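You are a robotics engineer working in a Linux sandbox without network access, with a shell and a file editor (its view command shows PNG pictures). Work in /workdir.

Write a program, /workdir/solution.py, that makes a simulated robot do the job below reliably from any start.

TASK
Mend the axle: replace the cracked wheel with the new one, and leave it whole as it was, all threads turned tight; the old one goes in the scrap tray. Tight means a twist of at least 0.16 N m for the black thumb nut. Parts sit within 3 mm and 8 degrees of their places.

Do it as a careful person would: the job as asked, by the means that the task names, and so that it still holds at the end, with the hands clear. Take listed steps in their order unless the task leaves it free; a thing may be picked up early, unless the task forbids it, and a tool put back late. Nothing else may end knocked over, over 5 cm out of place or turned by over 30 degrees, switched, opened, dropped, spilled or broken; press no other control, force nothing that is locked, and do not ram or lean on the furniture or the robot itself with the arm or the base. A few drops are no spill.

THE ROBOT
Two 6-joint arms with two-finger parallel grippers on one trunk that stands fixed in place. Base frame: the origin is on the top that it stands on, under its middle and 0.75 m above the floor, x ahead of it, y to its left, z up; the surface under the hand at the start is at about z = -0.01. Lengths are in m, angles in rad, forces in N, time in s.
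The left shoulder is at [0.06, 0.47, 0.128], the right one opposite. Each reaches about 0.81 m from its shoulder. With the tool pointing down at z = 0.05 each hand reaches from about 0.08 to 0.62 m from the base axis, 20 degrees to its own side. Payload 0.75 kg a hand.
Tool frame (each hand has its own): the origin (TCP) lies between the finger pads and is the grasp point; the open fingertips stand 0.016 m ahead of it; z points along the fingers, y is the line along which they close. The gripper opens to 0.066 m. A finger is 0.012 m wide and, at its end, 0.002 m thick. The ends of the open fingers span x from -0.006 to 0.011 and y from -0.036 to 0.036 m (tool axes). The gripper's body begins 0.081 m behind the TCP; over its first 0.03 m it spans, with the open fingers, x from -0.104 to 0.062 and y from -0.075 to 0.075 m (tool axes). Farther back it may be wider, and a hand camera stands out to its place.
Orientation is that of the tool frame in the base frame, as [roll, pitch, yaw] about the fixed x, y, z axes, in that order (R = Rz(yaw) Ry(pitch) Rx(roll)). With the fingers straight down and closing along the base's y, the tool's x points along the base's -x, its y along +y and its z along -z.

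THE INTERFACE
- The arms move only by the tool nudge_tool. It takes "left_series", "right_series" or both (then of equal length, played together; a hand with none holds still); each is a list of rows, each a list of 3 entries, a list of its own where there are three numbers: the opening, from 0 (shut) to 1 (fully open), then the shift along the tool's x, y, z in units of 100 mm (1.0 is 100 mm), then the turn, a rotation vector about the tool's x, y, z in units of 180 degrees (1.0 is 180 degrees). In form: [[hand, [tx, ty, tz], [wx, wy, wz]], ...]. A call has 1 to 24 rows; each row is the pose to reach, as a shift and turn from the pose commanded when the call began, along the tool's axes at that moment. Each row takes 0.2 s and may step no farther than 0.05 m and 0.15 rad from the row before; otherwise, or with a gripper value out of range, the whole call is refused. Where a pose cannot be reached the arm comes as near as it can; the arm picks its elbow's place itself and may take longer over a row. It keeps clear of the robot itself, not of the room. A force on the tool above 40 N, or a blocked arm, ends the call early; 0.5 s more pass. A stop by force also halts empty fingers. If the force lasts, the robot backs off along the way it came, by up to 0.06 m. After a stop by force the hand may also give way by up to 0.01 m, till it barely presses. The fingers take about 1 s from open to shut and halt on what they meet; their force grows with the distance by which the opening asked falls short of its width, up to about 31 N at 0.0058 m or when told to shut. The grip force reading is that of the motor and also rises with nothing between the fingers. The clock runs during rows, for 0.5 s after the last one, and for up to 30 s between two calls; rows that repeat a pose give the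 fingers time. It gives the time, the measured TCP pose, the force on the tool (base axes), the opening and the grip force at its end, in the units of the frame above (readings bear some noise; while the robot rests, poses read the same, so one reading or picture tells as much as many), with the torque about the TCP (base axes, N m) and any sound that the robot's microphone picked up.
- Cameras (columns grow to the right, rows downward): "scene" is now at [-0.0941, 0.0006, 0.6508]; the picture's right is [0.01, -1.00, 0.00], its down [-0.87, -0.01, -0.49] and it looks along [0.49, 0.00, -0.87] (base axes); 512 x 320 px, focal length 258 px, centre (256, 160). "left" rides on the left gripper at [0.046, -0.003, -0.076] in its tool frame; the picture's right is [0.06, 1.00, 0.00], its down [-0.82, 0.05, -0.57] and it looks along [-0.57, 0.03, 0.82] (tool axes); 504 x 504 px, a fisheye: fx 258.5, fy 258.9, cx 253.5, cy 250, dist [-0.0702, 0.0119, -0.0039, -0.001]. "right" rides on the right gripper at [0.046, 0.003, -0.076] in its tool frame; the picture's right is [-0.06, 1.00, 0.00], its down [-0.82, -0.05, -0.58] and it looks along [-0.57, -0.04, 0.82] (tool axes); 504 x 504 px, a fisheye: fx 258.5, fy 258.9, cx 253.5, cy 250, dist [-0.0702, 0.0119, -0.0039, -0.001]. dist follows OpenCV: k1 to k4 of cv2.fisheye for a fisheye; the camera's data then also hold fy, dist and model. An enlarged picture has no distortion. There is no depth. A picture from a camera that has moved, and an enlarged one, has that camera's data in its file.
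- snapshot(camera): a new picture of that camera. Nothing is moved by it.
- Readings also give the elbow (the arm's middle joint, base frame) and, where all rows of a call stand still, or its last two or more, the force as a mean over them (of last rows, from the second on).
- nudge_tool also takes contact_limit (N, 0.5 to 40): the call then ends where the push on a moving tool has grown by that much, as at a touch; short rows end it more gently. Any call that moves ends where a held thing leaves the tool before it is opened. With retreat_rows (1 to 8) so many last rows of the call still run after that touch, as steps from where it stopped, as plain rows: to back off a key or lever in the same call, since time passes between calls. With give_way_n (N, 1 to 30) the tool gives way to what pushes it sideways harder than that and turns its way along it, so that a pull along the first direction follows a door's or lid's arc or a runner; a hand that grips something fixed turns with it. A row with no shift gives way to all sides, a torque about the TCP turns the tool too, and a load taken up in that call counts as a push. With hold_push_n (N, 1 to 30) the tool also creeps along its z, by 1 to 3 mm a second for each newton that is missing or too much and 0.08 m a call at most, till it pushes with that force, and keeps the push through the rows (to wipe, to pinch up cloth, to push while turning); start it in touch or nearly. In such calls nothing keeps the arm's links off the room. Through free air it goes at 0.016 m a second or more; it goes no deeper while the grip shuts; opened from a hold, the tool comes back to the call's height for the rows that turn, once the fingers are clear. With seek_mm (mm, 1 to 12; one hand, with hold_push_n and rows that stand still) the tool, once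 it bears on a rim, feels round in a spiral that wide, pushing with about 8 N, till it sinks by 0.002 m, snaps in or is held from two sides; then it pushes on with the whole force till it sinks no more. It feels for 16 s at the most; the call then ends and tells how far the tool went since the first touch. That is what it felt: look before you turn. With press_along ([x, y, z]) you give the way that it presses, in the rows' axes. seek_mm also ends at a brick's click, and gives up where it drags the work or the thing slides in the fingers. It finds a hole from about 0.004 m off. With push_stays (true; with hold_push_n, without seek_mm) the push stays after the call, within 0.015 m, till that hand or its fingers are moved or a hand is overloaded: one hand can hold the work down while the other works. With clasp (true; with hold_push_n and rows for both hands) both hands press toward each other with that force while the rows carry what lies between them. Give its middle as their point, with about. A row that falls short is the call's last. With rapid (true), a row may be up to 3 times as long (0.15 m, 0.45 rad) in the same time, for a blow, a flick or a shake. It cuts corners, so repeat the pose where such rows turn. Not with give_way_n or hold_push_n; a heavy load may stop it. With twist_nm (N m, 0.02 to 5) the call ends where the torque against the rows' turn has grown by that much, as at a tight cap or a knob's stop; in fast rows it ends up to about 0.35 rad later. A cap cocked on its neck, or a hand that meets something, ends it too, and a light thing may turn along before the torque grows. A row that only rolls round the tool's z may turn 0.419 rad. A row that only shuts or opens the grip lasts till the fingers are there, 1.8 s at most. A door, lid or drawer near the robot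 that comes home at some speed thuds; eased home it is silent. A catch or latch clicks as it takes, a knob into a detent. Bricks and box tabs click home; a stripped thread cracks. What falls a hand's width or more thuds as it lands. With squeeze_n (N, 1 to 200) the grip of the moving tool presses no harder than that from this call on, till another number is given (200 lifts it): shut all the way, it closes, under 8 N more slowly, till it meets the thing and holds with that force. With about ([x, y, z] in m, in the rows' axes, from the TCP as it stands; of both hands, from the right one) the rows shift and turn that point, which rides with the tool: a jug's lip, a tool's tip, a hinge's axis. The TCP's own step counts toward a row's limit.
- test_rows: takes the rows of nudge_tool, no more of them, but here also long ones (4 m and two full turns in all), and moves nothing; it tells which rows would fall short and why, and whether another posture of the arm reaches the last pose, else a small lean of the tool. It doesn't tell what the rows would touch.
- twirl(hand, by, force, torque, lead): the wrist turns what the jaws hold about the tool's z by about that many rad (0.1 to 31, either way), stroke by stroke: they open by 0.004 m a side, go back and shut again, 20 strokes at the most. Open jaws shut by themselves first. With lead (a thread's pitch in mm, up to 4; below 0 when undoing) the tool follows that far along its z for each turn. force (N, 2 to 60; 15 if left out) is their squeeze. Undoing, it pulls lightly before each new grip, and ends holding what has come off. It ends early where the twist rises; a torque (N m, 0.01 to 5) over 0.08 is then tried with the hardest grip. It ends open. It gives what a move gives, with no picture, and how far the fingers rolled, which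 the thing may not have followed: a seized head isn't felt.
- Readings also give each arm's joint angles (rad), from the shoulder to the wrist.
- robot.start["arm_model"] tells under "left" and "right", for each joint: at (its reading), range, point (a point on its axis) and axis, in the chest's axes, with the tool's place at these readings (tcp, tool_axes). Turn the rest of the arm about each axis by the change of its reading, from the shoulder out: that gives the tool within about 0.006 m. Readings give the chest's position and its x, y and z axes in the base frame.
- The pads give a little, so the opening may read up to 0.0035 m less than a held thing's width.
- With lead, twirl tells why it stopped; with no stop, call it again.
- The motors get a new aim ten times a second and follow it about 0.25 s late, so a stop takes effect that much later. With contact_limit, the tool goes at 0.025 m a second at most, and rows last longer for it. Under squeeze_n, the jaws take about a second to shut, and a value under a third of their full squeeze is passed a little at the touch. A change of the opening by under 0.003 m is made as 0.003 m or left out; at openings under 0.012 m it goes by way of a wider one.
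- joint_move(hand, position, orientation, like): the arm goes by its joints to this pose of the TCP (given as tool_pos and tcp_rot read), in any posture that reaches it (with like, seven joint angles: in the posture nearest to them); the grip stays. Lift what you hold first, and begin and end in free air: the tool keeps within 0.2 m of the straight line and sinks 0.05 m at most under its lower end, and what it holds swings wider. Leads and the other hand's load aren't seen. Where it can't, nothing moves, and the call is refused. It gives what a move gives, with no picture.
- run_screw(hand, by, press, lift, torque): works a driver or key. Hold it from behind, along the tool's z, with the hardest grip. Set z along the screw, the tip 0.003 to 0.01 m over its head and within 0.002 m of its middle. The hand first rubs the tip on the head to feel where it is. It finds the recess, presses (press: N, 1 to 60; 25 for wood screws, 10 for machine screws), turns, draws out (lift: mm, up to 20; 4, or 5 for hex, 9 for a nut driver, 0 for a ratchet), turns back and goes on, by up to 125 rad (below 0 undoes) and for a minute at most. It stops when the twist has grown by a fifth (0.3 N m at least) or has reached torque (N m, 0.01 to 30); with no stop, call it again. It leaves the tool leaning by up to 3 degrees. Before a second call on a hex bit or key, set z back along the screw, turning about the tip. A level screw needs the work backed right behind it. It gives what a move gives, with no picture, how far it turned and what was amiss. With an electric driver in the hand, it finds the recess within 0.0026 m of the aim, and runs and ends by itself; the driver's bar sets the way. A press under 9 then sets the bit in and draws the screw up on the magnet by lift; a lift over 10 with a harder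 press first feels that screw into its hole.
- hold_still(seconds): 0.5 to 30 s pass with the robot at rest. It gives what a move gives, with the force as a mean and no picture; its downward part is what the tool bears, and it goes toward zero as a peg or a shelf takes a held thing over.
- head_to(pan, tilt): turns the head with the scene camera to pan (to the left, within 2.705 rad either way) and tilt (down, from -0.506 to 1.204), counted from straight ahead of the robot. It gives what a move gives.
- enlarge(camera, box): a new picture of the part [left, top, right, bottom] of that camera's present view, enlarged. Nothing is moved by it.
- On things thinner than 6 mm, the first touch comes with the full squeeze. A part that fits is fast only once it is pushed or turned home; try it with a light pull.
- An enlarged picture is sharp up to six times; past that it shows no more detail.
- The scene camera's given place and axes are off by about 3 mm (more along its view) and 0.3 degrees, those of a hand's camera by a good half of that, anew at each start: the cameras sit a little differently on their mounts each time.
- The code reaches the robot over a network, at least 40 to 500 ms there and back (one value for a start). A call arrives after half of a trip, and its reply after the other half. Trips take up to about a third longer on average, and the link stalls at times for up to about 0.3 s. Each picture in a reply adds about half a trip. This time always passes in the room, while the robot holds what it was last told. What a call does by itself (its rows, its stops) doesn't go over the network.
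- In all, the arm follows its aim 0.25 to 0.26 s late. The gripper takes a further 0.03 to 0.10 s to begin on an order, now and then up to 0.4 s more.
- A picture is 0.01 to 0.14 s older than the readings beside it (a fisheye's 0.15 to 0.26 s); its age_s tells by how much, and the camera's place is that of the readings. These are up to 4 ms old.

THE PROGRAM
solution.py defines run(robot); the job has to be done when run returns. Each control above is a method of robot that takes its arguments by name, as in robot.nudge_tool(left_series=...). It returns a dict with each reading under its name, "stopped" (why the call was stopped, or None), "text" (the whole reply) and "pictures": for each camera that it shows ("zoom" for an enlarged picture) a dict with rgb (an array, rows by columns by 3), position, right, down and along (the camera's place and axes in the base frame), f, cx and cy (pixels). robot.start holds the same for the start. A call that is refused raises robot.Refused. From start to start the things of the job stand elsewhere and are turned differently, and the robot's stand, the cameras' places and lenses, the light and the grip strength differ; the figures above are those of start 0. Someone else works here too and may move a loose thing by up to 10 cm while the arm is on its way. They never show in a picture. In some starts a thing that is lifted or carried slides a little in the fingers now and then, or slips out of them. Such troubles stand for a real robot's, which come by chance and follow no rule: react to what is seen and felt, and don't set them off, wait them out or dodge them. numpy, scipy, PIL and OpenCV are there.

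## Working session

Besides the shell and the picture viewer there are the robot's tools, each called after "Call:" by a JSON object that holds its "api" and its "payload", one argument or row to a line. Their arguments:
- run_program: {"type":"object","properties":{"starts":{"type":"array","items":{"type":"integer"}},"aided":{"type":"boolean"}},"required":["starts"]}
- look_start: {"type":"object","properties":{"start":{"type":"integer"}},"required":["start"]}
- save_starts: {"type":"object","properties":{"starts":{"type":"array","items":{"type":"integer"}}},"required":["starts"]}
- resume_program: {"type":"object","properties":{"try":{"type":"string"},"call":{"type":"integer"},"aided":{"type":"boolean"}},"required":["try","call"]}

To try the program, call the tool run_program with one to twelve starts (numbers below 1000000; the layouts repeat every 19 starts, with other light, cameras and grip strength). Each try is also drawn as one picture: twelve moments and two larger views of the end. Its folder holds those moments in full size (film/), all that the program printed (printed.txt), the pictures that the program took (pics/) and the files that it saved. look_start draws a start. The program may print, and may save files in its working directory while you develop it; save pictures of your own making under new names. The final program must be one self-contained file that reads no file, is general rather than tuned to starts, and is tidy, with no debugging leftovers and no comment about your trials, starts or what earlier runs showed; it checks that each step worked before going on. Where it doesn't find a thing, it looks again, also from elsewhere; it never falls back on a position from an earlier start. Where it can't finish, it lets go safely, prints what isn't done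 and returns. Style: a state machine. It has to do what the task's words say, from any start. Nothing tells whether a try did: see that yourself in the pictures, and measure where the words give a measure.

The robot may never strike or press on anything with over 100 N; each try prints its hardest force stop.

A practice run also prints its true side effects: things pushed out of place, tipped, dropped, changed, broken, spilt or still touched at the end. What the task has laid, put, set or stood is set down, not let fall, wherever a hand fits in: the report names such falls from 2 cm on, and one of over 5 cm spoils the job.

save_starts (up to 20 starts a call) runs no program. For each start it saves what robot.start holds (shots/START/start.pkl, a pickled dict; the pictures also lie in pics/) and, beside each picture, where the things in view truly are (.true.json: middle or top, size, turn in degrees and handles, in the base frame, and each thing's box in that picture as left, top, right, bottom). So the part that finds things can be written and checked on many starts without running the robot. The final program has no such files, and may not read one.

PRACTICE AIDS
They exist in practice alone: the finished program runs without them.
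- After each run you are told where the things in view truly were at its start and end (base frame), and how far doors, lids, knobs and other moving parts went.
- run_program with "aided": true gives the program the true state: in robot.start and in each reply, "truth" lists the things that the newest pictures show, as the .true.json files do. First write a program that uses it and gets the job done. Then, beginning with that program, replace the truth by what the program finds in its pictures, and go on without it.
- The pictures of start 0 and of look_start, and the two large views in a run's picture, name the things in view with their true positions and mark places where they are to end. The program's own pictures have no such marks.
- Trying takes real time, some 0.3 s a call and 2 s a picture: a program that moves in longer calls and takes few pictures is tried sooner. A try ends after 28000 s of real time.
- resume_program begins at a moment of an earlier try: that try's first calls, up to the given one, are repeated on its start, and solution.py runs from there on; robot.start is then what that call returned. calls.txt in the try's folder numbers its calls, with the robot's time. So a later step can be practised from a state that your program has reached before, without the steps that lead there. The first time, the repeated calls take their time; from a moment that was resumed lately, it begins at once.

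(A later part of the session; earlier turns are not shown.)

View /workdir/view/a.png

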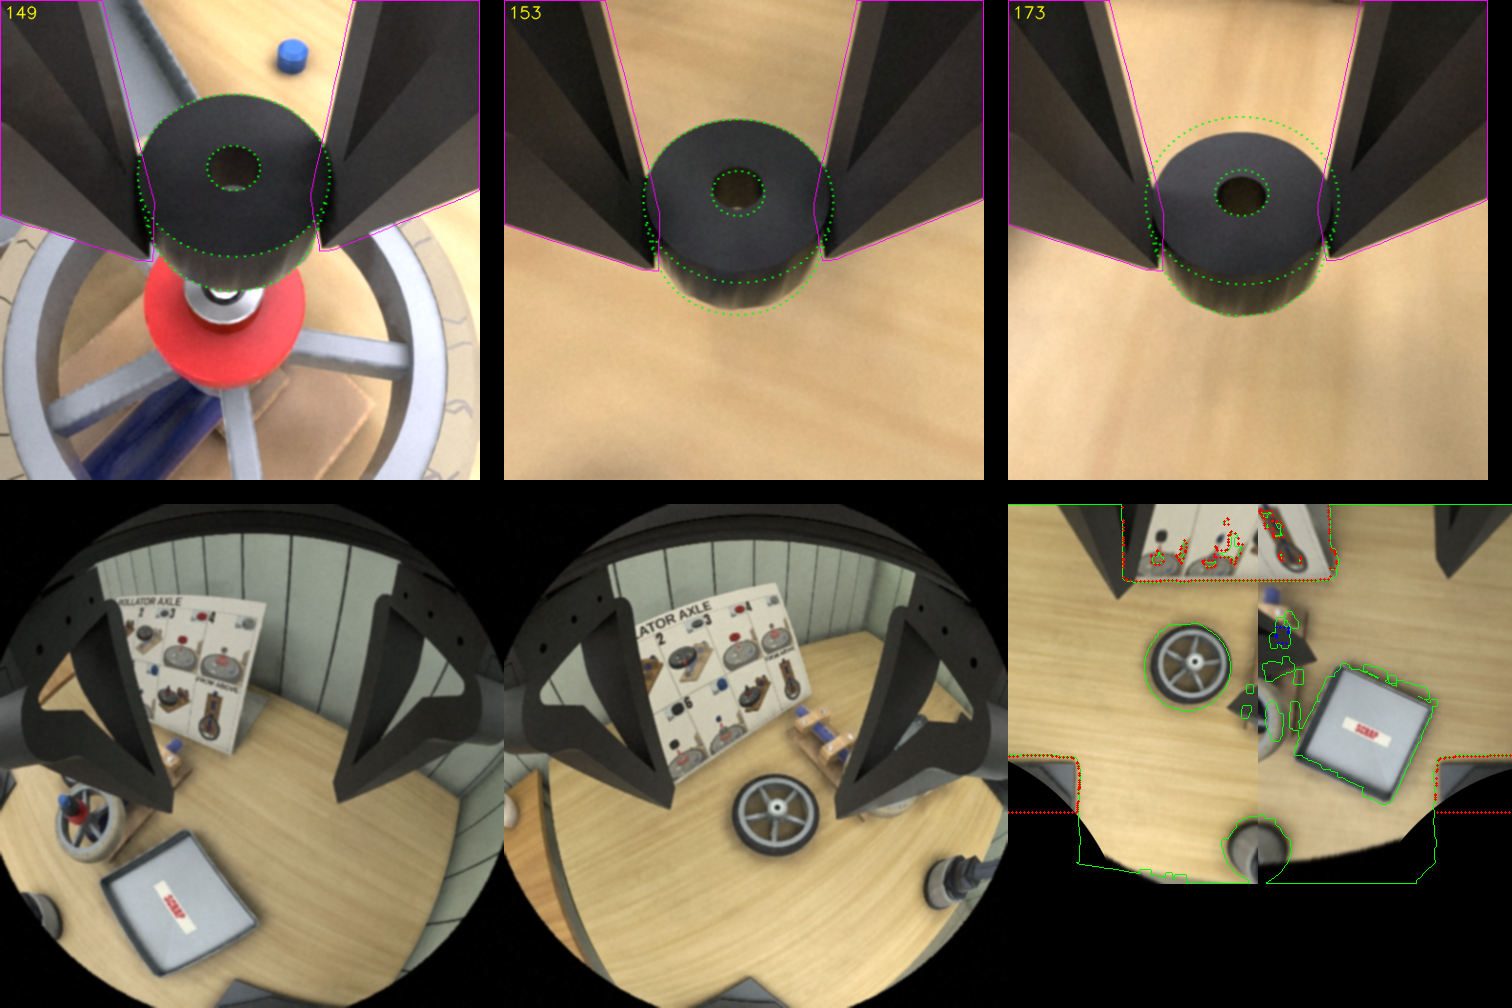

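```bash
cd /workdir && wc -l src/*.py dev/*.py && cat src/a_head.py src/b_shapes.py src/c_vision.py
```

```text
    59 src/a_head.py
    78 src/b_shapes.py
   319 src/c_vision.py
   330 src/d_arm.py
    95 src/e_table.py
   514 src/f_job.py
    67 dev/ana.py
    80 dev/base.py
    24 dev/e1.py
    26 dev/e2.py
    29 dev/e3.py
    42 dev/e4.py
    16 dev/e5.py
    28 dev/e6.py
    33 dev/e7.py
    33 dev/e8.py
    30 dev/e9.py
     8 dev/ed.py
    27 dev/geo.py
    78 dev/hooks.py
    30 dev/kin.py
    15 dev/mont.py
     4 dev/pv.py
     8 dev/tr.py
    18 dev/track.py
    13 dev/util.py
   142 dev/vis.py
  2146 total
"""Mend the axle: take off cap, thumb nut, spacer and dust shield, swap the wheel, and put them back.

Every part is round, so each is located by fitting its circles to the edges in a hand camera's
picture. Each arm first calibrates its joint and camera errors against the assembled axle.
A state machine then works through the steps; each state checks its result before the next begins.
"""
from contextlib import suppress
from dataclasses import dataclass
from enum import Enum, auto

import cv2
import numpy as np
from scipy.optimize import least_squares
from scipy.spatial.transform import Rotation

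MM = 1e-3
UP = np.array([0.0, 0.0, 1.0])
FLAT = np.array([1.0, 1.0, 0.0])
FINGERS_DOWN = np.diag([-1.0, 1.0, -1.0])
FULL_OPENING = 0.066


def unit(v):
    return v / np.maximum(np.linalg.norm(v, axis=-1, keepdims=True), 1e-12)


def rotation(vector):
    return cv2.Rodrigues(np.asarray(vector, float))[0]


def rotation_vector(matrix):
    return Rotation.from_matrix(matrix).as_rotvec()


def turn_between(a, b):
    cross = np.cross(a, b)
    return rotation(unit(cross) * np.arctan2(np.linalg.norm(cross), a @ b))


def flat_distance(a, b):
    return np.linalg.norm((np.asarray(a) - b)[..., :2], axis=-1)


def circle(radius, count=36):
    angles = np.linspace(0, 2 * np.pi, count, endpoint=False)
    return radius * np.c_[np.cos(angles), np.sin(angles), np.zeros(count)]


def square_outline(half, turn, count=60):
    """Points along the sides of a square, and the angles of their normals."""
    side = half * np.c_[np.ones(count), np.linspace(-0.9, 0.9, count), np.zeros(count)]
    angles = turn + np.arange(4) * np.pi / 2
    return np.vstack([side @ rotation(UP * angle).T for angle in angles]), np.repeat(angles, count)


class Trouble(Exception):
    """A step did not work out."""


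# ---------------------------------------------------------------------------------------------
# The things


@dataclass(frozen=True)
class Shape:
    """Something round, in mm from its axis and from its underside."""

    rings: tuple = ()   # circular edges: radius, height
    walls: tuple = ()   # cylinders whose sides show: radius, from, to
    solids: tuple = ()  # tubes that hide what is behind them: inner, outer, from, to

    def __add__(self, other):
        return Shape(self.rings + other.rings, self.walls + other.walls, self.solids + other.solids)

    def raised(self, by):
        return Shape(tuple((r, h + by) for r, h in self.rings),
                     tuple((r, a + by, b + by) for r, a, b in self.walls),
                     tuple((q, r, a + by, b + by) for q, r, a, b in self.solids))


@dataclass(frozen=True)
class Part:
    name: str
    shape: Shape
    colours: tuple          # what it may look like
    radius: float
    height: float           # of its widest upper edge
    seat: float             # of its underside over the axle's shoulder
    grip_width: float
    grip_height: float      # of the fingertips over its underside

    @property
    def opening(self):
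        return self.grip_width + 16 * MM


AXLE_SHAPE = Shape(((11, 0), (3, 92), (4, 90.3)), ((4, 2, 89),), ((0, 3.9, 0, 90.3), (0, 3.2, 90, 92)))
WHEEL_SHAPE = Shape(((55.8, 26.9), (64.55, 27), (55.8, 1), (16.1, 41.5), (5.7, 42)), ((16, 24, 41),),
                    ((0, 15.6, 0, 42), (55.8, 64.5, 1, 26.9), (65, 71, 3, 25), (65, 75, 7, 20)))
SHIELD_SHAPE = Shape(((21, 0.5), (20.9, 8.5), (4.5, 7.8)), ((21, 1, 8),), ((4.5, 20.6, 0.5, 7.8), (6, 20.4, 7, 9)))
SPACER_SHAPE = Shape(((10, 0.6), (9.4, 10), (5.7, 10)), ((10, 1, 9),), ((0, 10, 0.6, 9.4),))
NUT_SHAPE = Shape(((15.7, 0), (15.7, 14), (4.35, 14)), ((15.9, 1, 13),), ((0, 15.6, 0.3, 14),))
CAP_SHAPE = Shape(((9, 0.3), (9.05, 12), (6, 15)), ((9, 1, 11),), ((0, 8.9, 0, 12), (0, 5.9, 12, 15)))

OLD_WHEEL = Part('cracked wheel', WHEEL_SHAPE, ('grey',), 75 * MM, 27 * MM, 0.0, 32 * MM, 27 * MM)
NEW_WHEEL = Part('new wheel', WHEEL_SHAPE, ('black',), 75 * MM, 27 * MM, 0.0, 32 * MM, 27 * MM)
SHIELD = Part('dust shield', SHIELD_SHAPE, ('red',), 21 * MM, 9 * MM, 42 * MM, 42 * MM, 2.5 * MM)
SPACER = Part('spacer', SPACER_SHAPE, ('grey', 'black'), 10 * MM, 10 * MM, 51.2 * MM, 20 * MM, 3 * MM)
NUT = Part('thumb nut', NUT_SHAPE, ('black',), 16 * MM, 14 * MM, 61.3 * MM, 32 * MM, 3 * MM)
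CAP = Part('axle cap', CAP_SHAPE, ('blue',), 9 * MM, 13 * MM, 81 * MM, 18 * MM, 3 * MM)

SHOULDER_HEIGHT = 60 * MM   # of the axle's shoulder, on which the wheel lies, over the table
AXLE_LENGTH = 92 * MM
JIG_LENGTH = 0.23
THREAD_START = 70 * MM      # where the loose nut comes to rest
THREAD_PITCH = 1.25 * MM
TRAY_HALF, TRAY_HEIGHT, TRAY_FLOOR = 98 * MM, 32 * MM, 4 * MM


def axle_below(height):
    """The axle with the parts that have their seats under a height."""
    parts = [part for part in (NEW_WHEEL, SHIELD, SPACER, NUT, CAP) if part.seat < height]
    return sum((part.shape.raised(part.seat / MM) for part in parts), AXLE_SHAPE)


STACK_SHAPE = axle_below(AXLE_LENGTH)

# A finger as its hand's camera sees it, in the tool's axes with y counted from the pad.
FINGER = np.array([(-60, 8, -72), (-26, 6.5, -54), (-13.4, 3.28, -18.6), (-1.25, -0.14, 15), (8.8, -0.03, 15.4),
                   (8.35, 1.89, 15.85), (15.3, 17.04, -18.6), (32, 13, -54), (35, 80, -54), (-60, 80, -72)]) * MM
FINGER_EDGES = ((2, 16), (3, 6), (5, 16))   # its sharp edges: first corner, number of samples
TIPS = np.array([3.8, 0.0, 15.5]) * MM      # the middle between the fingertips
# The hand's bulk in layers: x from, x to, half width, share of the opening that adds to it, z.
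HAND_LAYERS = ((-2, 10, 5, 0.5, 16), (-8, 13, 11, 0.5, 5), (-14, 16, 19, 0.5, -10), (-28, 33, 30, 0.5, -25),
               (-60, 68, 75, 0, -54), (-104, 68, 75, 0, -75))


# ---------------------------------------------------------------------------------------------
# Pictures


class Camera:
    """A pinhole or fisheye camera at a place in the base frame."""

    def __init__(self, data, position, axes):
        self.position, self.axes = position, axes
        self.focal = np.array([data['f'], data.get('fy', data['f'])])
        self.centre = np.array([data['cx'], data['cy']]) - 0.5
        self.distortion = data['dist'] if data.get('model') == 'fisheye' else None

    def _bend(self, angle):
        square, k = angle * angle, self.distortion
        return angle * (1 + square * (k[0] + square * (k[1] + square * (k[2] + square * k[3]))))

    def project(self, points):
        local = (points - self.position) @ self.axes.T
        if self.distortion is None:
            scale = 1 / np.maximum(local[..., 2], 1e-4)
        else:
            off = np.maximum(np.hypot(local[..., 0], local[..., 1]), 1e-9)
            scale = self._bend(np.minimum(np.arctan2(off, local[..., 2]), 1.4)) / off
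        return self.centre + self.focal * local[..., :2] * scale[..., None]

    def ray(self, pixels):
        plane = (np.asarray(pixels, float) - self.centre) / self.focal
        if self.distortion is None:
            return unit(np.concatenate([plane, np.ones_like(plane[..., :1])], -1)) @ self.axes
        angles = np.linspace(0, 1.4, 400)
        angle = np.interp(np.linalg.norm(plane, axis=-1, keepdims=True), self._bend(angles), angles)
        return np.concatenate([unit(plane) * np.sin(angle), np.cos(angle)], -1) @ self.axes

    def on_level(self, pixels, height):
        ray = self.ray(pixels)
        return self.position + ray * (height - self.position[2]) / np.minimum(ray[..., 2:], -1e-3)


class View(Camera):
    """A picture with its camera; `clear` marks the pixels that the robot's own hand leaves free."""

    def __init__(self, data, position, axes, clear=None):
        super().__init__(data, position, axes)
        self.image = cv2.GaussianBlur(np.asarray(data['rgb'], np.float32), (0, 0), 1.0)
        self.clear = np.ones(self.image.shape[:2], np.float32) if clear is None else clear


def sample(image, pixels):
    grid = np.clip(pixels, -1e4, 1e4).reshape(-1, pixels.shape[-2], 2).astype(np.float32)
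    values = cv2.remap(image, grid[..., 0], grid[..., 1], cv2.INTER_LINEAR)
    return values.reshape(pixels.shape[:-1] + image.shape[2:])


@dataclass
class Sighting:
    base: np.ndarray    # middle of the underside
    axis: np.ndarray
    quality: float      # share of the expected outline that shows as an edge


def outline(camera, shape, base, axis, spacing=4.0):
    """Points and tangents of the edges of a shape that the camera can see."""
    toward = camera.position - base
    x = unit(toward - axis * (toward @ axis) + 1e-9)
    frame = np.array([x, np.cross(axis, x), axis])
    eye = frame @ toward / MM
    step = spacing * np.linalg.norm(eye) / camera.focal[0]
    points, tangents = [], []
    for radius, height in shape.rings:
        count = int(np.clip(2 * np.pi * radius / step, 24, 160))
        a = (np.arange(count) + 0.5) * 2 * np.pi / count
        points.append(np.c_[radius * np.cos(a), radius * np.sin(a), np.full(count, height)])
        tangents.append(np.c_[-np.sin(a), np.cos(a), np.zeros(count)])
    for radius, low, high in shape.walls:
        if eye[0] > 1.05 * radius:
            a = np.arccos(radius / eye[0])
            count = int(np.clip((high - low) * unit(eye)[0] / step, 1, 60))
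            heights = low + (high - low) * (np.arange(count) + 0.5) / count
            for side in (a, -a):
                points.append(np.c_[np.tile([radius * np.cos(side), radius * np.sin(side)], (count, 1)), heights])
                tangents.append(np.tile(UP, (count, 1)))
    points, tangents = np.vstack(points), np.vstack(tangents)
    sight = eye - points
    nearest = -(points * sight)[:, :2].sum(1) / np.maximum((sight[:, :2] ** 2).sum(1), 1e-9)

    def radius_at(t):
        return np.linalg.norm((points + sight * t[:, None])[:, :2], axis=1)

    seen, margin = np.ones(len(points), bool), 0.25
    for inner, outer, low, high in shape.solids:
        ends = (np.array([[low + margin], [high - margin]]) - points[:, 2]) / (sight[:, 2] + 1e-9)
        enter, leave = np.maximum(ends.min(0), 0), ends.max(0)
        seen &= ~((leave > enter) & (radius_at(np.clip(nearest, enter, leave)) < outer - margin)
                  & (np.maximum(radius_at(enter), radius_at(leave)) > inner + margin))
    return base + points[seen] @ frame * MM, tangents[seen] @ frame, frame


def outline_pixels(camera, points, tangents):
    pixels = camera.project(points)
    along = unit(camera.project(points + 1e-4 * tangents) - pixels)
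    return pixels, along, along[:, ::-1] * [1, -1]


def nearest_edges(view, pixels, along, across, reach):
    """For each outline pixel: the offset of the likeliest edge, its weight, and whether it is in clear view."""
    steps = np.arange(-reach - 1, reach + 1.01, 0.5)
    lines = pixels[:, None] + across[:, None] * steps[:, None]
    profile = sum(sample(view.image, lines + along[:, None] * shift) for shift in (-1.5, 0, 1.5)) / 3
    clear = sample(view.clear, lines).min(1) > 0.99
    slope, steps = np.linalg.norm(profile[:, 2:] - profile[:, :-2], axis=2), steps[1:-1]
    inner = slope[:, 1:-1]
    peaks = (inner >= slope[:, :-2]) & (inner > slope[:, 2:])
    score = peaks * inner / (inner + 6) * np.exp(-0.5 * (steps[1:-1] / (0.6 * reach)) ** 2)
    rows, best = np.arange(len(pixels)), score.argmax(1) + 1
    before, top, after = slope[rows, best - 1], slope[rows, best], slope[rows, best + 1]
    offset = steps[best] + 0.25 * (before - after) / np.minimum(before - 2 * top + after, -1e-6)
    weight = clear * peaks.any(1) * top ** 2 / (top ** 2 + 16)
    return np.clip(offset, -reach, reach), weight, clear


def fit_shape(view, shape, base, axis, reaches=(8, 6, 4, 3, 2, 2), shift_sd=0.02, tilt_sd=0.1):
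    """Move and tilt a shape until its outline lies on the picture's edges."""
    first_base, first_axis, quality = base, axis, 0.0
    prior = 1 / np.r_[np.broadcast_to(shift_sd, 3), tilt_sd, tilt_sd] ** 2
    for reach in reaches:
        points, tangents, frame = outline(view, shape, base, axis)
        if len(points) < 8:
            return Sighting(base, axis, 0.0)
        pixels, along, across = outline_pixels(view, points, tangents)
        offset, weight, clear = nearest_edges(view, pixels, along, across, reach)
        motions = list(np.eye(3)) + [np.cross(pivot, points - base) for pivot in frame[:2]]
        effect = np.stack([((view.project(points + 1e-5 * m) - pixels) * across).sum(1) for m in motions], 1) / 1e-5
        way_back = np.r_[first_base - base, frame[:2] @ np.cross(axis, first_axis)]
        change = np.zeros(5)
        for scale in np.maximum(0.5, 0.5 * reach * 0.75 ** np.arange(6)):
            trust = weight / (1 + ((offset - effect @ change) / scale) ** 2) ** 2
            change = np.linalg.solve(effect.T @ (effect * trust[:, None]) + np.diag(prior),
                                     effect.T @ (trust * offset) + prior * way_back)
        base, axis = base + change[:3], rotation(change[3:] @ frame[:2]) @ axis
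        close = max(1.0, 0.3 * MM * view.focal[0] / np.linalg.norm(base - view.position))
        quality = weight[np.abs(offset - effect @ change) < close].sum() / max(clear.sum(), 0.4 * len(clear))
    return Sighting(base, axis, quality)


def fit_near(view, shape, base, axis, within, **options):
    """Slide the outline over the picture by up to `within` metres, then fit it where it matches best."""
    points, tangents, _ = outline(view, shape, base, axis, 8.0)
    pixels, _, across = outline_pixels(view, points, tangents)
    middle = points.mean(0)
    reach = within * view.focal[0] / np.linalg.norm(middle - view.position)
    step = max(1.5, reach / 25)
    smooth = cv2.GaussianBlur(view.image, (0, 0), 0.5 * step)
    slopes = [cv2.Sobel(smooth, -1, *d) * view.clear[..., None] * step / 16 for d in ((1, 0), (0, 1))]
    line = np.arange(-reach, reach + step, step)
    shifts = np.stack(np.meshgrid(line, line), -1).reshape(-1, 2)
    trial = pixels + shifts[:, None]
    strength = np.linalg.norm(sum(sample(s, trial) * across[:, [i]].astype(np.float32)
                                  for i, s in enumerate(slopes)), axis=2)
    score = (strength / (strength + 4)).mean(1)
    found, pixel = [], view.project(middle)
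    for _ in range(3):
        shift = shifts[score.argmax()]
        score[np.linalg.norm(shifts - shift, axis=1) < 2.5 * step] = 0
        moved = base + view.on_level(pixel + shift, middle[2]) - middle
        found.append(fit_shape(view, shape, moved, axis, **options))
    return max(found, key=lambda sighting: sighting.quality)


def finger_corners(width):
    return [(FINGER + [0, width / 2, 0]) * [1, side, 1] for side in (1, -1)]


def clear_of_hand(camera, size, width):
    """Mask of the pixels beside the hand, for a camera given in the tool's frame."""
    clear = np.ones(size, np.uint8)
    for corners in finger_corners(width):
        border = np.linspace(corners, np.roll(corners, -1, 0), 12, axis=1).reshape(-1, 3)
        cv2.fillPoly(clear, [np.round(camera.project(border)).astype(np.int32)], 0)
    if camera.distortion is not None:
        rays = camera.ray(np.indices(size)[::-1].transpose(1, 2, 0))
        clear[(rays[..., 2] < 0.25) | (rays @ camera.axes[2] < 0.47)] = 0
    return cv2.erode(clear, np.ones((7, 7))).astype(np.float32)


def fit_fingers(view, width):
    """How far a hand camera, given in the tool's frame, sits off its place, and how well its fingers fit then."""
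    edges = [(np.linspace(corners[i], corners[i + 1], count + 2)[1:-1], unit(corners[i + 1] - corners[i]))
             for corners in finger_corners(width) for i, count in FINGER_EDGES]
    points = np.vstack([line for line, _ in edges])
    tangents = np.vstack([np.broadcast_to(tangent, line.shape) for line, tangent in edges])
    shifts = (np.indices((13, 13, 13)).reshape(3, -1).T - 6) * MM
    trial, across = view.project(points - shifts[:, None]), outline_pixels(view, points, tangents)[2]
    brightness = np.log(view.image.sum(2) + 30)
    contrast = np.abs(sample(brightness, trial + 3 * across) - sample(brightness, trial - 3 * across))
    shift, quality = shifts[np.minimum(contrast, 0.7).sum(1).argmax()], 0.0
    for reach in (6, 4, 2, 2):
        pixels, along, across = outline_pixels(view, points - shift, tangents)
        offset, weight, _ = nearest_edges(view, pixels, along, across, reach)
        fit = least_squares(lambda x: (((view.project(points - x) - pixels) * across).sum(1) - offset) * weight,
                            shift, loss='cauchy', f_scale=reach / 4, x_scale=MM)
        shift, quality = fit.x, (weight * (np.abs(fit.fun) < 0.8)).mean()
    return shift, quality


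def blueness(image):
    r, g, b = np.moveaxis(image, -1, 0)
    return ((b - r) / (b + r + 20) > 0.25) & (g > 1.15 * r)


def redness(image):
    r, g, b = np.moveaxis(image, -1, 0)
    return (r - np.maximum(g, b)) / (r + 15) > 0.45


def wood(shade, plain):
    """Which of a picture's plain pixels have the table's colour; `shade` is the picture's logarithm."""
    shade = cv2.GaussianBlur(shade, (0, 0), 1.0)
    light = shade.mean(2)
    hue = shade - light[..., None]
    warm = plain & (hue[..., 0] - hue[..., 2] > 0.12)
    if not warm.any():
        return warm
    usual = np.median(hue[warm], 0)
    return (plain & (np.linalg.norm(hue - usual, axis=2) < 0.5 * np.linalg.norm(usual))
            & (np.abs(light - np.median(light[warm])) < 0.45))


def colour_at(view, points):
    """The name of the colour that most of these points show, or None if they are out of view."""
    pixels = view.project(points)
    seen = sample(view.clear, pixels) > 0.99
    if seen.mean() < 0.3:
        return None
    colour = np.median(sample(view.image, pixels)[seen], 0)
    if blueness(colour) or redness(colour):
        return 'blue' if blueness(colour) else 'red'
    return 'black' if colour.sum() < 0.45 * np.percentile(view.image.sum(2)[view.clear > 0], 80) else 'grey'


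def blobs(mask, least):
    """Middles of a mask's patches, largest first."""
    _, _, stats, middles = cv2.connectedComponentsWithStats(mask.astype(np.uint8))
    areas = stats[1:, cv2.CC_STAT_AREA]
    return [middles[1 + i] for i in np.argsort(-areas) if areas[i] >= least]


def find_stack(view, table):
    """The assembled axle, sought from its blue cap; `table` is the rough height of the table."""
    best = Sighting(np.zeros(3), UP, 0.0)
    for pixel in blobs(blueness(view.image) * view.clear, 25)[:3]:
        cap = view.on_level(pixel, table + 0.149)
        if np.linalg.norm(cap - view.position) > 0.6:
            continue
        leaning = [(0, 0)] + [(t * np.cos(a), t * np.sin(a)) for t, n in ((0.05, 6), (0.1, 10))
                              for a in np.arange(n) * 2 * np.pi / n]
        for lean in leaning:
            axis = unit(np.r_[lean, 1.0])
            found = fit_shape(view, STACK_SHAPE, cap - 0.089 * axis, axis, (12, 9, 6, 4, 3, 2, 2))
            best = max(best, found, key=lambda sighting: sighting.quality)
            if best.quality > 0.62:
                return best
    return best


CLEARLY_SEEN = 0.38     # the least quality of a sighting that is believed
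CELL = 2 * MM
CORNER = np.array([-0.08, -0.64])
GRID = CORNER + np.indices((380, 640)).transpose(1, 2, 0) * CELL


class TopView:
    """What some pictures show of a level at some height, redrawn on the grid."""

    def __init__(self, views, height):
        self.points = np.dstack([GRID, np.full(GRID.shape[:2], height)])
        count, grain, self.bare = 0, 0, False
        for view in views:
            pixels = view.project(self.points)
            seen = (sample(view.clear, pixels) > 0.99) & (unit(view.position - self.points)[..., 2] > 0.62)
            shade = np.log(sample(view.image, pixels) + 25)
            dx, dy = cv2.Sobel(shade, -1, 0, 1) / 8, cv2.Sobel(shade, -1, 1, 0) / 8
            edges = (dx * dx + dy * dy).sum(2)
            count = count + seen.astype(np.float32)
            grain = grain + np.array([dx * dx - dy * dy, 2 * dx * dy]).sum(3) * seen / (edges + 0.04 ** 2)
            self.bare = self.bare | wood(shade, seen & (edges < 0.05 ** 2))
        self.seen, self.grain = count > 0, grain / np.maximum(count, 1)

    def match(self, points, directions):
        """For each cell, how well an outline round it (points, and the angles of their normals) lies on edges."""
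        cells = np.round(points / CELL).astype(int)
        half, score = np.abs(cells).max(), 0
        for grain, wave in zip(self.grain, (np.cos, np.sin)):
            kernel = np.zeros((2 * half + 1,) * 2, np.float32)
            np.add.at(kernel, tuple((cells + half).T), wave(2 * directions) / len(cells))
            score = score + cv2.filter2D(grain, -1, kernel, borderType=cv2.BORDER_CONSTANT)
        return score

    def circles(self, radii, least=0.25, most=40):
        """The likeliest middles of concentric circles, best first."""
        angles = np.linspace(0, 2 * np.pi, 180, endpoint=False)
        ring = np.c_[np.cos(angles), np.sin(angles)]
        score = self.match(np.vstack([ring * radius for radius in radii]), np.tile(angles, len(radii)))
        for _ in range(most):
            best = np.unravel_index(score.argmax(), score.shape)
            if score[best] < least:
                break
            yield self.points[best]
            score[flat_distance(GRID, GRID[best]) < max(radii)] = 0

    def square(self, half):
        """Middle, turn and score of the likeliest square."""
        found = []
        for turn in np.linspace(0, np.pi / 2, 45, endpoint=False):
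            points, directions = square_outline(half, turn)
            score = self.match(points[:, :2], directions)
            best = np.unravel_index(score.argmax(), score.shape)
            found.append((self.points[best], turn, score[best]))
        return max(found, key=lambda entry: entry[2])
```

```bash
cd /workdir && cat src/d_arm.py src/e_table.py
```

```text
# ---------------------------------------------------------------------------------------------
# Arms


class Chain:
    """The kinematics of one arm, as its motors read them."""

    JOINTS = [0, 1, 3, 4, 5, 6]

    def __init__(self, start, side):
        model, chest = start['arm_model'][side], np.array(start['chest position'])
        self.zero = np.array(model['at'])[self.JOINTS]
        self.limits = np.array(model['range'])[self.JOINTS]
        self.points = np.array(model['point'])[self.JOINTS] + chest
        self.axes = unit(np.array(model['axis'])[self.JOINTS])
        self.tool = np.array(model['tcp']) + chest
        self.tool_axes = Rotation.from_matrix(np.array(model['tool_axes']).T).as_matrix()
        self.shoulder = self.points[1]

    def unfold(self, angles):
        """Tool position, tool axes and Jacobian at these joint angles."""
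        turn, shift, axes, points = np.eye(3), np.zeros(3), [], []
        for axis, point, angle in zip(self.axes, self.points, angles - self.zero):
            axes.append(turn @ axis)
            points.append(turn @ point + shift)
            joint = rotation(axis * angle)
            shift, turn = shift + turn @ (point - joint @ point), turn @ joint
        position = turn @ self.tool + shift
        return position, turn @ self.tool_axes, np.hstack([np.cross(axes, position - points), axes]).T

    def pose(self, angles):
        return self.unfold(angles)[:2]

    def solve(self, position, axes, angles):
        """Joint angles near the given ones that reach a pose, or None."""
        for _ in range(40):
            here, here_axes, jacobian = self.unfold(angles)
            miss = np.r_[position - here, rotation_vector(axes @ here_axes.T)]
            if np.abs(miss).max() < 1e-6:
                return angles
            step = np.linalg.solve(jacobian.T @ jacobian + 1e-7 * np.eye(6), jacobian.T @ miss)
            angles = angles + step * min(1, 0.3 / np.abs(step).max())
        return None


class Arm:
    """One arm with its hand camera. Poses are true ones: the readings with the calibrated errors put right."""

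    # How far a joint's aim has to lead before friction lets the joint follow.
    LEAD = np.array([4.5, 9.0, 8.0, 1.0, 3.0, 5.5]) * 1e-3
    SAG = np.array([0, -15, -4, 0, -5, 0]) * 1e-3         # how far the command stands off the joints at rest
    STIFFNESS = np.array([43, 265, 227, 78, 37, 10.0])    # N m per rad that a joint is held off its aim
    # Expected size of the errors: joint zeros, sag of three joints, camera shift, camera turn.
    ERROR_SD = np.r_[[0.06] * 6, [0.03] * 3, [0.002] * 3, [0.004] * 3]

    def __init__(self, robot, side):
        self.robot, self.side = robot, side
        self.sign = 1 if side == 'left' else -1
        self.chain = Chain(robot.start, side)
        self.errors = np.zeros(len(self.ERROR_SD))
        self.opening, self.least_width = FULL_OPENING, 0.0
        self.heard = ''
        self.note(robot.start)
        self.aim = self.angles          # the joint angles last asked for
        self.slack = np.zeros(6)        # how far they stand off the joints on average, learnt from each move
        self.lens = robot.start['pictures'][side]
        position, axes = self.chain.pose(self.angles)
        lens_axes = np.array([self.lens[key] for key in ('right', 'down', 'along')])
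        self.mount = axes.T @ (self.lens['position'] - position)
        self.mount_axes = Rotation.from_matrix(lens_axes @ axes).as_matrix()
        self.tips_quality, self.tips_seen = -1.0, None
        self.find_fingers(self.lens)

    def note(self, reply):
        """Take the readings from a reply."""
        def read(name):
            return np.array(reply[f'{self.side}_{name}'])

        coarse = read('joint angles')[Chain.JOINTS]
        fine = self.chain.solve(read('tool_pos'), Rotation.from_euler('xyz', read('tcp_rot')).as_matrix(), coarse)
        self.angles = coarse if fine is None else fine
        self.width, self.force, self.moment = float(read('gripper_width')), read('ft_force'), read('moment')
        self.heard += ''.join(line for line in reply['text'].splitlines() if line.startswith('heard'))

    # Geometry

    def joint_errors(self, angles, errors):
        sagging = [1, 2, 4]
        offsets = errors[:6].copy()
        offsets[sagging] -= errors[6:9] * self.chain.unfold(angles)[2][2, sagging]
        return offsets

    def true_pose(self, angles, errors):
        return self.chain.pose(angles + self.joint_errors(angles, errors))

    def camera_pose(self, position, axes, errors):
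        return position + axes @ (self.mount + errors[9:12]), self.mount_axes @ (axes @ rotation(errors[12:15])).T

    @property
    def pose(self):
        return self.true_pose(self.angles, self.errors)

    @property
    def jacobian(self):
        return self.chain.unfold(self.angles + self.errors[:6])[2]

    @property
    def rolled(self):
        """How far the hand is turned about the fingers' direction from the middle of its range."""
        return float(-self.sign * self.angles[5])

    def angles_for(self, position, axes, near):
        """The readings at which the tool truly has this pose, or None if it is out of reach."""
        true = self.chain.solve(position, axes, near + self.errors[:6])
        if true is None:
            return None
        angles = true - self.joint_errors(true - self.joint_errors(true, self.errors), self.errors)
        inside = np.all((angles > self.chain.limits[:, 0]) & (angles < self.chain.limits[:, 1]))
        return angles if inside else None

    def strain(self, position, axes):
        """How far a pose swings the elbow back behind the shoulder, or stretches the arm out."""
        angles = self.angles_for(position, axes, self.chain.zero * [1, 1, 1, 0, 1, 0])
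        if angles is None:
            return np.inf
        return max(0.0, -0.18 - angles[1]) + max(0.0, 0.7 - angles[2])

    def reach(self, point):
        return flat_distance(point, self.chain.shoulder)

    def outward(self, point):
        return unit((point - self.chain.shoulder) * FLAT)

    def facing(self, point, lean=0.0, yaw=0.0):
        """Tool axes over a point: fingers down, leaning away from the shoulder, camera on the shoulder's side."""
        x, y, _ = self.outward(point)
        return rotation(UP * (np.arctan2(y, x) + yaw)) @ rotation([0, -lean, 0]) @ FINGERS_DOWN

    # Moving

    def send(self, steps, aim, **options):
        """Send shifts and turns as rows of nudge_tool; tells whether a limit among the options stopped them."""
        rows = [[self.opening / FULL_OPENING, (shift / 0.1).tolist(), (turn / np.pi).tolist()] for shift, turn in steps]
        reply = self.robot.nudge_tool(**{f'{self.side}_series': rows}, **options)
        self.note(reply)
        self.aim = self.angles + self.slack if reply['stopped'] else aim
        if self.least_width and self.width < self.least_width:
            self.least_width = 0.0
            raise Trouble(f'the {self.side} hand has lost its hold')
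        if reply['stopped'] and not options:
            raise Trouble(reply['stopped'])
        return bool(reply['stopped'])

    def play(self, aims):
        """Take the joints through a list of aims."""
        for first in range(0, len(aims), 24):
            batch = aims[first:first + 24]
            (origin, origin_axes), *poses = [self.chain.pose(aim + self.SAG) for aim in [self.aim, *batch]]
            self.send([(origin_axes.T @ (position - origin), rotation_vector(origin_axes.T @ axes))
                       for position, axes in poses], batch[-1])

    def line(self, position, turn, speed):
        """Joint angles along a straight line, or None if it is out of reach."""
        start, start_axes = self.pose
        count = int(max(np.linalg.norm(position - start) / (0.2 * speed), np.linalg.norm(turn) / 0.08)) + 1
        path = [self.angles]
        for t in np.arange(1, count + 1) / count:
            t = t * t * (3 - 2 * t)
            path.append(self.angles_for(start + t * (position - start), rotation(t * turn) @ start_axes, path[-1]))
            if path[-1] is None:
                return None
        return path

    def move(self, position, axes=None, speed=0.1):
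        """Go along a straight line, each joint's aim leading by what its friction takes."""
        turn = np.zeros(3) if axes is None else rotation_vector(axes @ self.pose[1].T)
        path = self.line(position, turn, speed)
        if path is None and abs(unit(turn)[2]) > 0.8:
            path = self.line(position, turn - 2 * np.pi * unit(turn), speed)
        if path is None:
            raise Trouble(f'the {self.side} arm cannot reach {np.round(position, 3)}')
        lead, aims = self.aim - self.angles - self.slack, []
        for angles, change in zip(path[1:], np.diff(path, axis=0)):
            lead = np.clip(lead + change * np.abs(change) / 2e-3, -self.LEAD, self.LEAD)
            aims.append(angles + self.slack + lead)
        self.play(aims + aims[-1:])
        self.slack = self.slack + 0.25 * np.clip(path[-1] - self.angles, -0.015, 0.015)

    def correct(self, miss):
        """Shift by a little: up and down with the whole arm, sideways with the wrist, which sticks the least."""
        jacobian = self.jacobian
        change = np.linalg.solve(jacobian, np.r_[miss * UP, 0, 0, 0])
        change[3:5] += np.linalg.solve(jacobian[:2, 3:5], miss[:2])
        self.play([self.aim + change])

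    def settle(self, position, axes, within=0.6 * MM, height=2.5 * MM):
        """Move, and correct until the tool stands within the tolerances."""
        here, here_axes = self.pose
        if np.linalg.norm(position - here) > 6 * MM or np.linalg.norm(rotation_vector(axes @ here_axes.T)) > 0.025:
            self.move(position, axes, speed=0.04)
        for _ in range(8):
            miss = position - self.pose[0]
            if abs(miss[2]) > height:
                self.correct(0.8 * miss)
            elif np.linalg.norm(miss[:2]) > within:
                self.correct(0.8 * miss * FLAT)
            else:
                break

    def bearing(self, force):
        """The change of aim that bears down with a force, without pushing sideways."""
        return -force * self.jacobian[2] / self.STIFFNESS

    def press(self, force):
        """Bear down by so many newtons more."""
        self.play([self.aim + self.bearing(force)])

    def relax(self, force=0.0):
        """Stop pushing and twisting, but for a downward force, so that the hand stays put when it opens."""
        aim = self.angles + self.slack + self.bearing(force)
        self.play(np.linspace(self.aim, aim, int(np.abs(aim - self.aim).max() / 0.01) + 2)[1:])

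    def lower(self, position, step=2 * MM, push=3.0):
        """Step down to a position, keeping over it, until something bears the tool; returns the height left."""
        free, moving = [2.0, 2.0], True
        for _ in range(int((self.pose[0] - position)[2] / step) + 20):
            miss = position - self.pose[0]
            if miss[2] > -1 * MM:
                break
            if moving or self.force[2] < np.median(free) - 2:
                self.correct(np.r_[0.7 * miss[:2], max(miss[2], -step)])
            elif self.force[2] < np.median(free) + push:
                self.press(1.5)
            else:
                break
            moving = (position - self.pose[0])[2] - miss[2] > 0.4 * MM
            if moving:
                free.append(self.force[2])
        return (self.pose[0] - position)[2]

    def pull(self, *forces):
        """Pull upward with one force after the other; tells whether what is held has come along."""
        start = self.pose[0][2]
        for force in forces:
            self.relax(-force)
            if self.pose[0][2] > start + 3 * MM:
                return True
        return False

    def roll(self, angle, advance=0.0, step=0.4, **options):
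        """Turn about the fingers' direction while advancing along it."""
        count = int(abs(angle) / step) + 1
        aim = self.aim + np.linalg.solve(self.jacobian, np.r_[advance * self.pose[1][:, 2], 0, 0, 0])
        aim[5] -= self.sign * angle
        shares = np.r_[np.arange(1, count + 1) / count, 1, 1]
        return self.send([(UP * advance * t, UP * angle * t) for t in shares], aim, **options)

    def set_opening(self, width):
        self.opening, self.least_width = float(np.clip(width, 0, FULL_OPENING)), 0.0
        self.play([self.aim] * 3)

    def grip(self, width):
        """Shut the fingers on something of this width, and watch from then on that it stays between them."""
        self.set_opening(0)
        if not width - 5 * MM < self.width < width + 3 * MM:
            raise Trouble(f'the fingers closed to {self.width / MM:.0f} mm instead of {width / MM:.0f} mm')
        self.least_width = self.width - 7 * MM

    # Looking

    def view_of(self, picture):
        on_tool = Camera(picture, *self.camera_pose(np.zeros(3), np.eye(3), self.errors))
        clear = clear_of_hand(on_tool, picture['rgb'].shape[:2], self.width)
        return View(picture, *self.camera_pose(*self.pose, self.errors), clear)

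    def find_fingers(self, picture):
        """Learn where the fingertips are for the camera, if this picture shows them better than those before."""
        shift, quality = fit_fingers(View(picture, self.mount, self.mount_axes), self.width)
        if quality > self.tips_quality:
            self.tips_quality, self.errors[9:12] = quality, shift
            self.tips_seen = self.mount_axes @ (TIPS - self.mount - shift)

    def look(self):
        return self.view_of(self.robot.snapshot(camera=self.side)['pictures'][self.side])

    def look_at(self, point, radius):
        """A picture of what lies within a radius of a point, enlarged where that helps."""
        camera = Camera(self.lens, *self.camera_pose(*self.pose, self.errors))
        half = max(camera.focal[0] * radius / np.linalg.norm(point - camera.position), 42)
        if half > 140:
            return self.look()
        size = np.array(self.lens['rgb'].shape[1::-1])
        middle = np.clip(camera.project(point), half, size - half)
        box = [int(edge) for edge in np.r_[middle - half, middle + half]]
        return self.view_of(self.robot.enlarge(camera=self.side, box=box)['pictures']['zoom'])


def fit_arm_errors(records):
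    """Fit the arms' errors so that all sightings of an upright thing agree; returns its place.

    A record is an arm, its joint readings, and a point on the thing and its direction in the camera's frame.
    """
    arms = list(dict.fromkeys(record[0] for record in records))
    scale = np.r_[[0.01] * 3, np.tile(Arm.ERROR_SD, len(arms))]

    def unpack(x):
        return x[:3], dict(zip(arms, x[3:].reshape(len(arms), -1)))

    def sightings(errors):
        for arm, angles, point, axis in records:
            eye, eye_axes = arm.camera_pose(*arm.true_pose(angles, errors[arm]), errors[arm])
            yield eye + point @ eye_axes, axis @ eye_axes, np.linalg.norm(point)

    def misses(x):
        place, errors = unpack(x)
        rows = [x[3:] / scale[3:]]
        for arm in arms:
            eye, eye_axes = arm.camera_pose(np.zeros(3), np.eye(3), errors[arm])
            rows.append((eye + arm.tips_seen @ eye_axes - TIPS) / (0.2 * MM))
        for point, axis, distance in sightings(errors):
            rows += [(point - place) / (0.0022 * distance), axis[:2] / (0.017 * distance)]
        return np.concatenate(rows)

    guess = np.concatenate([next(sightings({arm: arm.errors for arm in arms}))[0]] + [arm.errors for arm in arms])
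    place, errors = unpack(least_squares(misses, guess, x_scale=scale, loss='soft_l1', f_scale=2, ftol=1e-5).x)
    for arm in arms:
        arm.errors = errors[arm]
    return place


# ---------------------------------------------------------------------------------------------
# The table


def hand_outline(opening):
    """Points round the hand's bulk, in the tool's axes."""
    square = square_outline(1.0, 0.0, 9)[0]
    return np.vstack([square * [(b - a) / 2, half + share * opening / MM, 0] + [(a + b) / 2, 0, z]
                      for a, b, half, share, z in HAND_LAYERS]) * MM


def has_colour(view, part, base):
    return colour_at(view, base + circle(part.radius - 3.5 * MM) + (part.height - 2 * MM) * UP) in part.colours


def sight_lying(view, part, place):
    """Where a part lies flat, if the picture shows it near a place; else None."""
    found = fit_near(view, part.shape, place, UP, 15 * MM, tilt_sd=1e-4, shift_sd=[0.02, 0.02, 0.5 * MM])
    level = abs(found.base[2] - place[2]) < 0.06 * np.linalg.norm(view.position - place)
    return found.base if found.quality > CLEARLY_SEEN and level and has_colour(view, part, found.base) else None


class Table:
    """What is known of the table and of what lies on it."""

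    def __init__(self, axle):
        self.axle, self.level = axle, axle[2] - SHOULDER_HEIGHT
        self.tray, self.tray_turn = None, 0.0
        self.places = {}    # the parts that lie on it
        self.bare = np.zeros(GRID.shape[:2], bool)
        self.clutter = []   # the borders of the jig and of unknown things, as thin cylinders

    def chart(self, views):
        """Find the tray, the new wheel, the bare wood and whatever else stands about."""
        tray, turn, score = TopView(views, self.level + TRAY_HEIGHT).square(TRAY_HALF)
        if score < 0.3:
            raise Trouble('the scrap tray is not to be seen')
        self.tray, self.tray_turn = np.r_[tray[:2], self.level + TRAY_FLOOR], turn
        wheel = next(self.likely_places(views, NEW_WHEEL), None)
        if wheel is not None:
            self.places[NEW_WHEEL] = wheel
        self.bare = TopView(views, self.level).bare
        known = self.bare | (GRID[..., 0] < 0.06) | self.over_tray(GRID, 0.04)
        for x, y, radius, _ in self.known_things(CAP):
            known |= flat_distance(GRID, [x, y]) < 1.6 * radius
        unknown = cv2.morphologyEx((~known).astype(np.uint8), cv2.MORPH_OPEN, np.ones((12, 12)))
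        border = GRID[unknown > cv2.erode(unknown, np.ones((3, 3)))][::4]
        self.clutter = [(*point, 0, SHOULDER_HEIGHT if flat_distance(point, self.axle[:2]) < JIG_LENGTH else 1.0)
                        for point in border]

    def over_tray(self, points, margin=0.0):
        local = (points[..., :2] - self.tray[:2]) @ rotation(UP * self.tray_turn)[:2, :2]
        return np.abs(local).max(-1) < TRAY_HALF + margin

    def likely_places(self, views, part):
        """Places where the pictures show a circle of a part's size and colour, best first."""
        radii = [r * MM for r, h in part.shape.rings if abs(h * MM - part.height) < 3 * MM and r * MM > part.radius / 2]
        for top in TopView(views, self.level + part.height).circles(radii):
            place = top - part.height * UP
            if any(has_colour(view, part, place) for view in views):
                yield place

    def known_things(self, part):
        """What is in the way while a part is handled, as upright cylinders: x, y, radius, height."""
        things = [(0, 0, 0.055, 1.0), (*self.axle[:2], 0.02, SHOULDER_HEIGHT + AXLE_LENGTH + 5 * MM),
                  (*self.axle[:2], NEW_WHEEL.radius, SHOULDER_HEIGHT + NEW_WHEEL.height if part.seat else 0.02)]
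        things += [(*place[:2], other.radius, other.height + 15 * MM)
                   for other, place in self.places.items() if other is not part]
        rim = self.tray + square_outline(TRAY_HALF, self.tray_turn, 20)[0]
        return things + [(x, y, 5 * MM, TRAY_HEIGHT) for x, y, _ in rim]

    def clearance(self, part, points):
        """How far some points of the hand stay from everything but the part that it handles."""
        things = np.array(self.known_things(part) + self.clutter)
        gaps = flat_distance(points[:, None, :2], things[:, :2]) - things[:, 2]
        return np.maximum(gaps, points[:, [2]] - self.level - things[:, 3]).min()

    def room(self):
        """For each cell, how far round it the table is bare."""
        bare = cv2.morphologyEx(self.bare.astype(np.uint8), cv2.MORPH_CLOSE, np.ones((6, 6)))
        bare[self.over_tray(GRID)] = 0
        for part, place in self.places.items():
            bare[flat_distance(GRID, place[:2]) < part.radius + 0.01] = 0
        return cv2.distanceTransform(bare, cv2.DIST_L2, 5) * CELL

    def free_spots(self, arm):
        """Bare places in easy reach of an arm, best first."""
        room, cells = self.room()[::5, ::5].ravel(), GRID[::5, ::5].reshape(-1, 2)
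        spots = np.c_[cells, np.full(len(cells), self.level)]
        reach, from_axle = arm.reach(spots), flat_distance(spots, self.axle)
        usable = (room > 0.04) & (reach > 0.24) & (reach < 0.52) & (from_axle > 0.15)
        cost = from_axle + 2 * np.maximum(np.abs(reach - 0.37) - 0.07, 0) + 4 * np.maximum(0.06 - room, 0)
        return spots[usable][np.argsort(cost[usable])]
```

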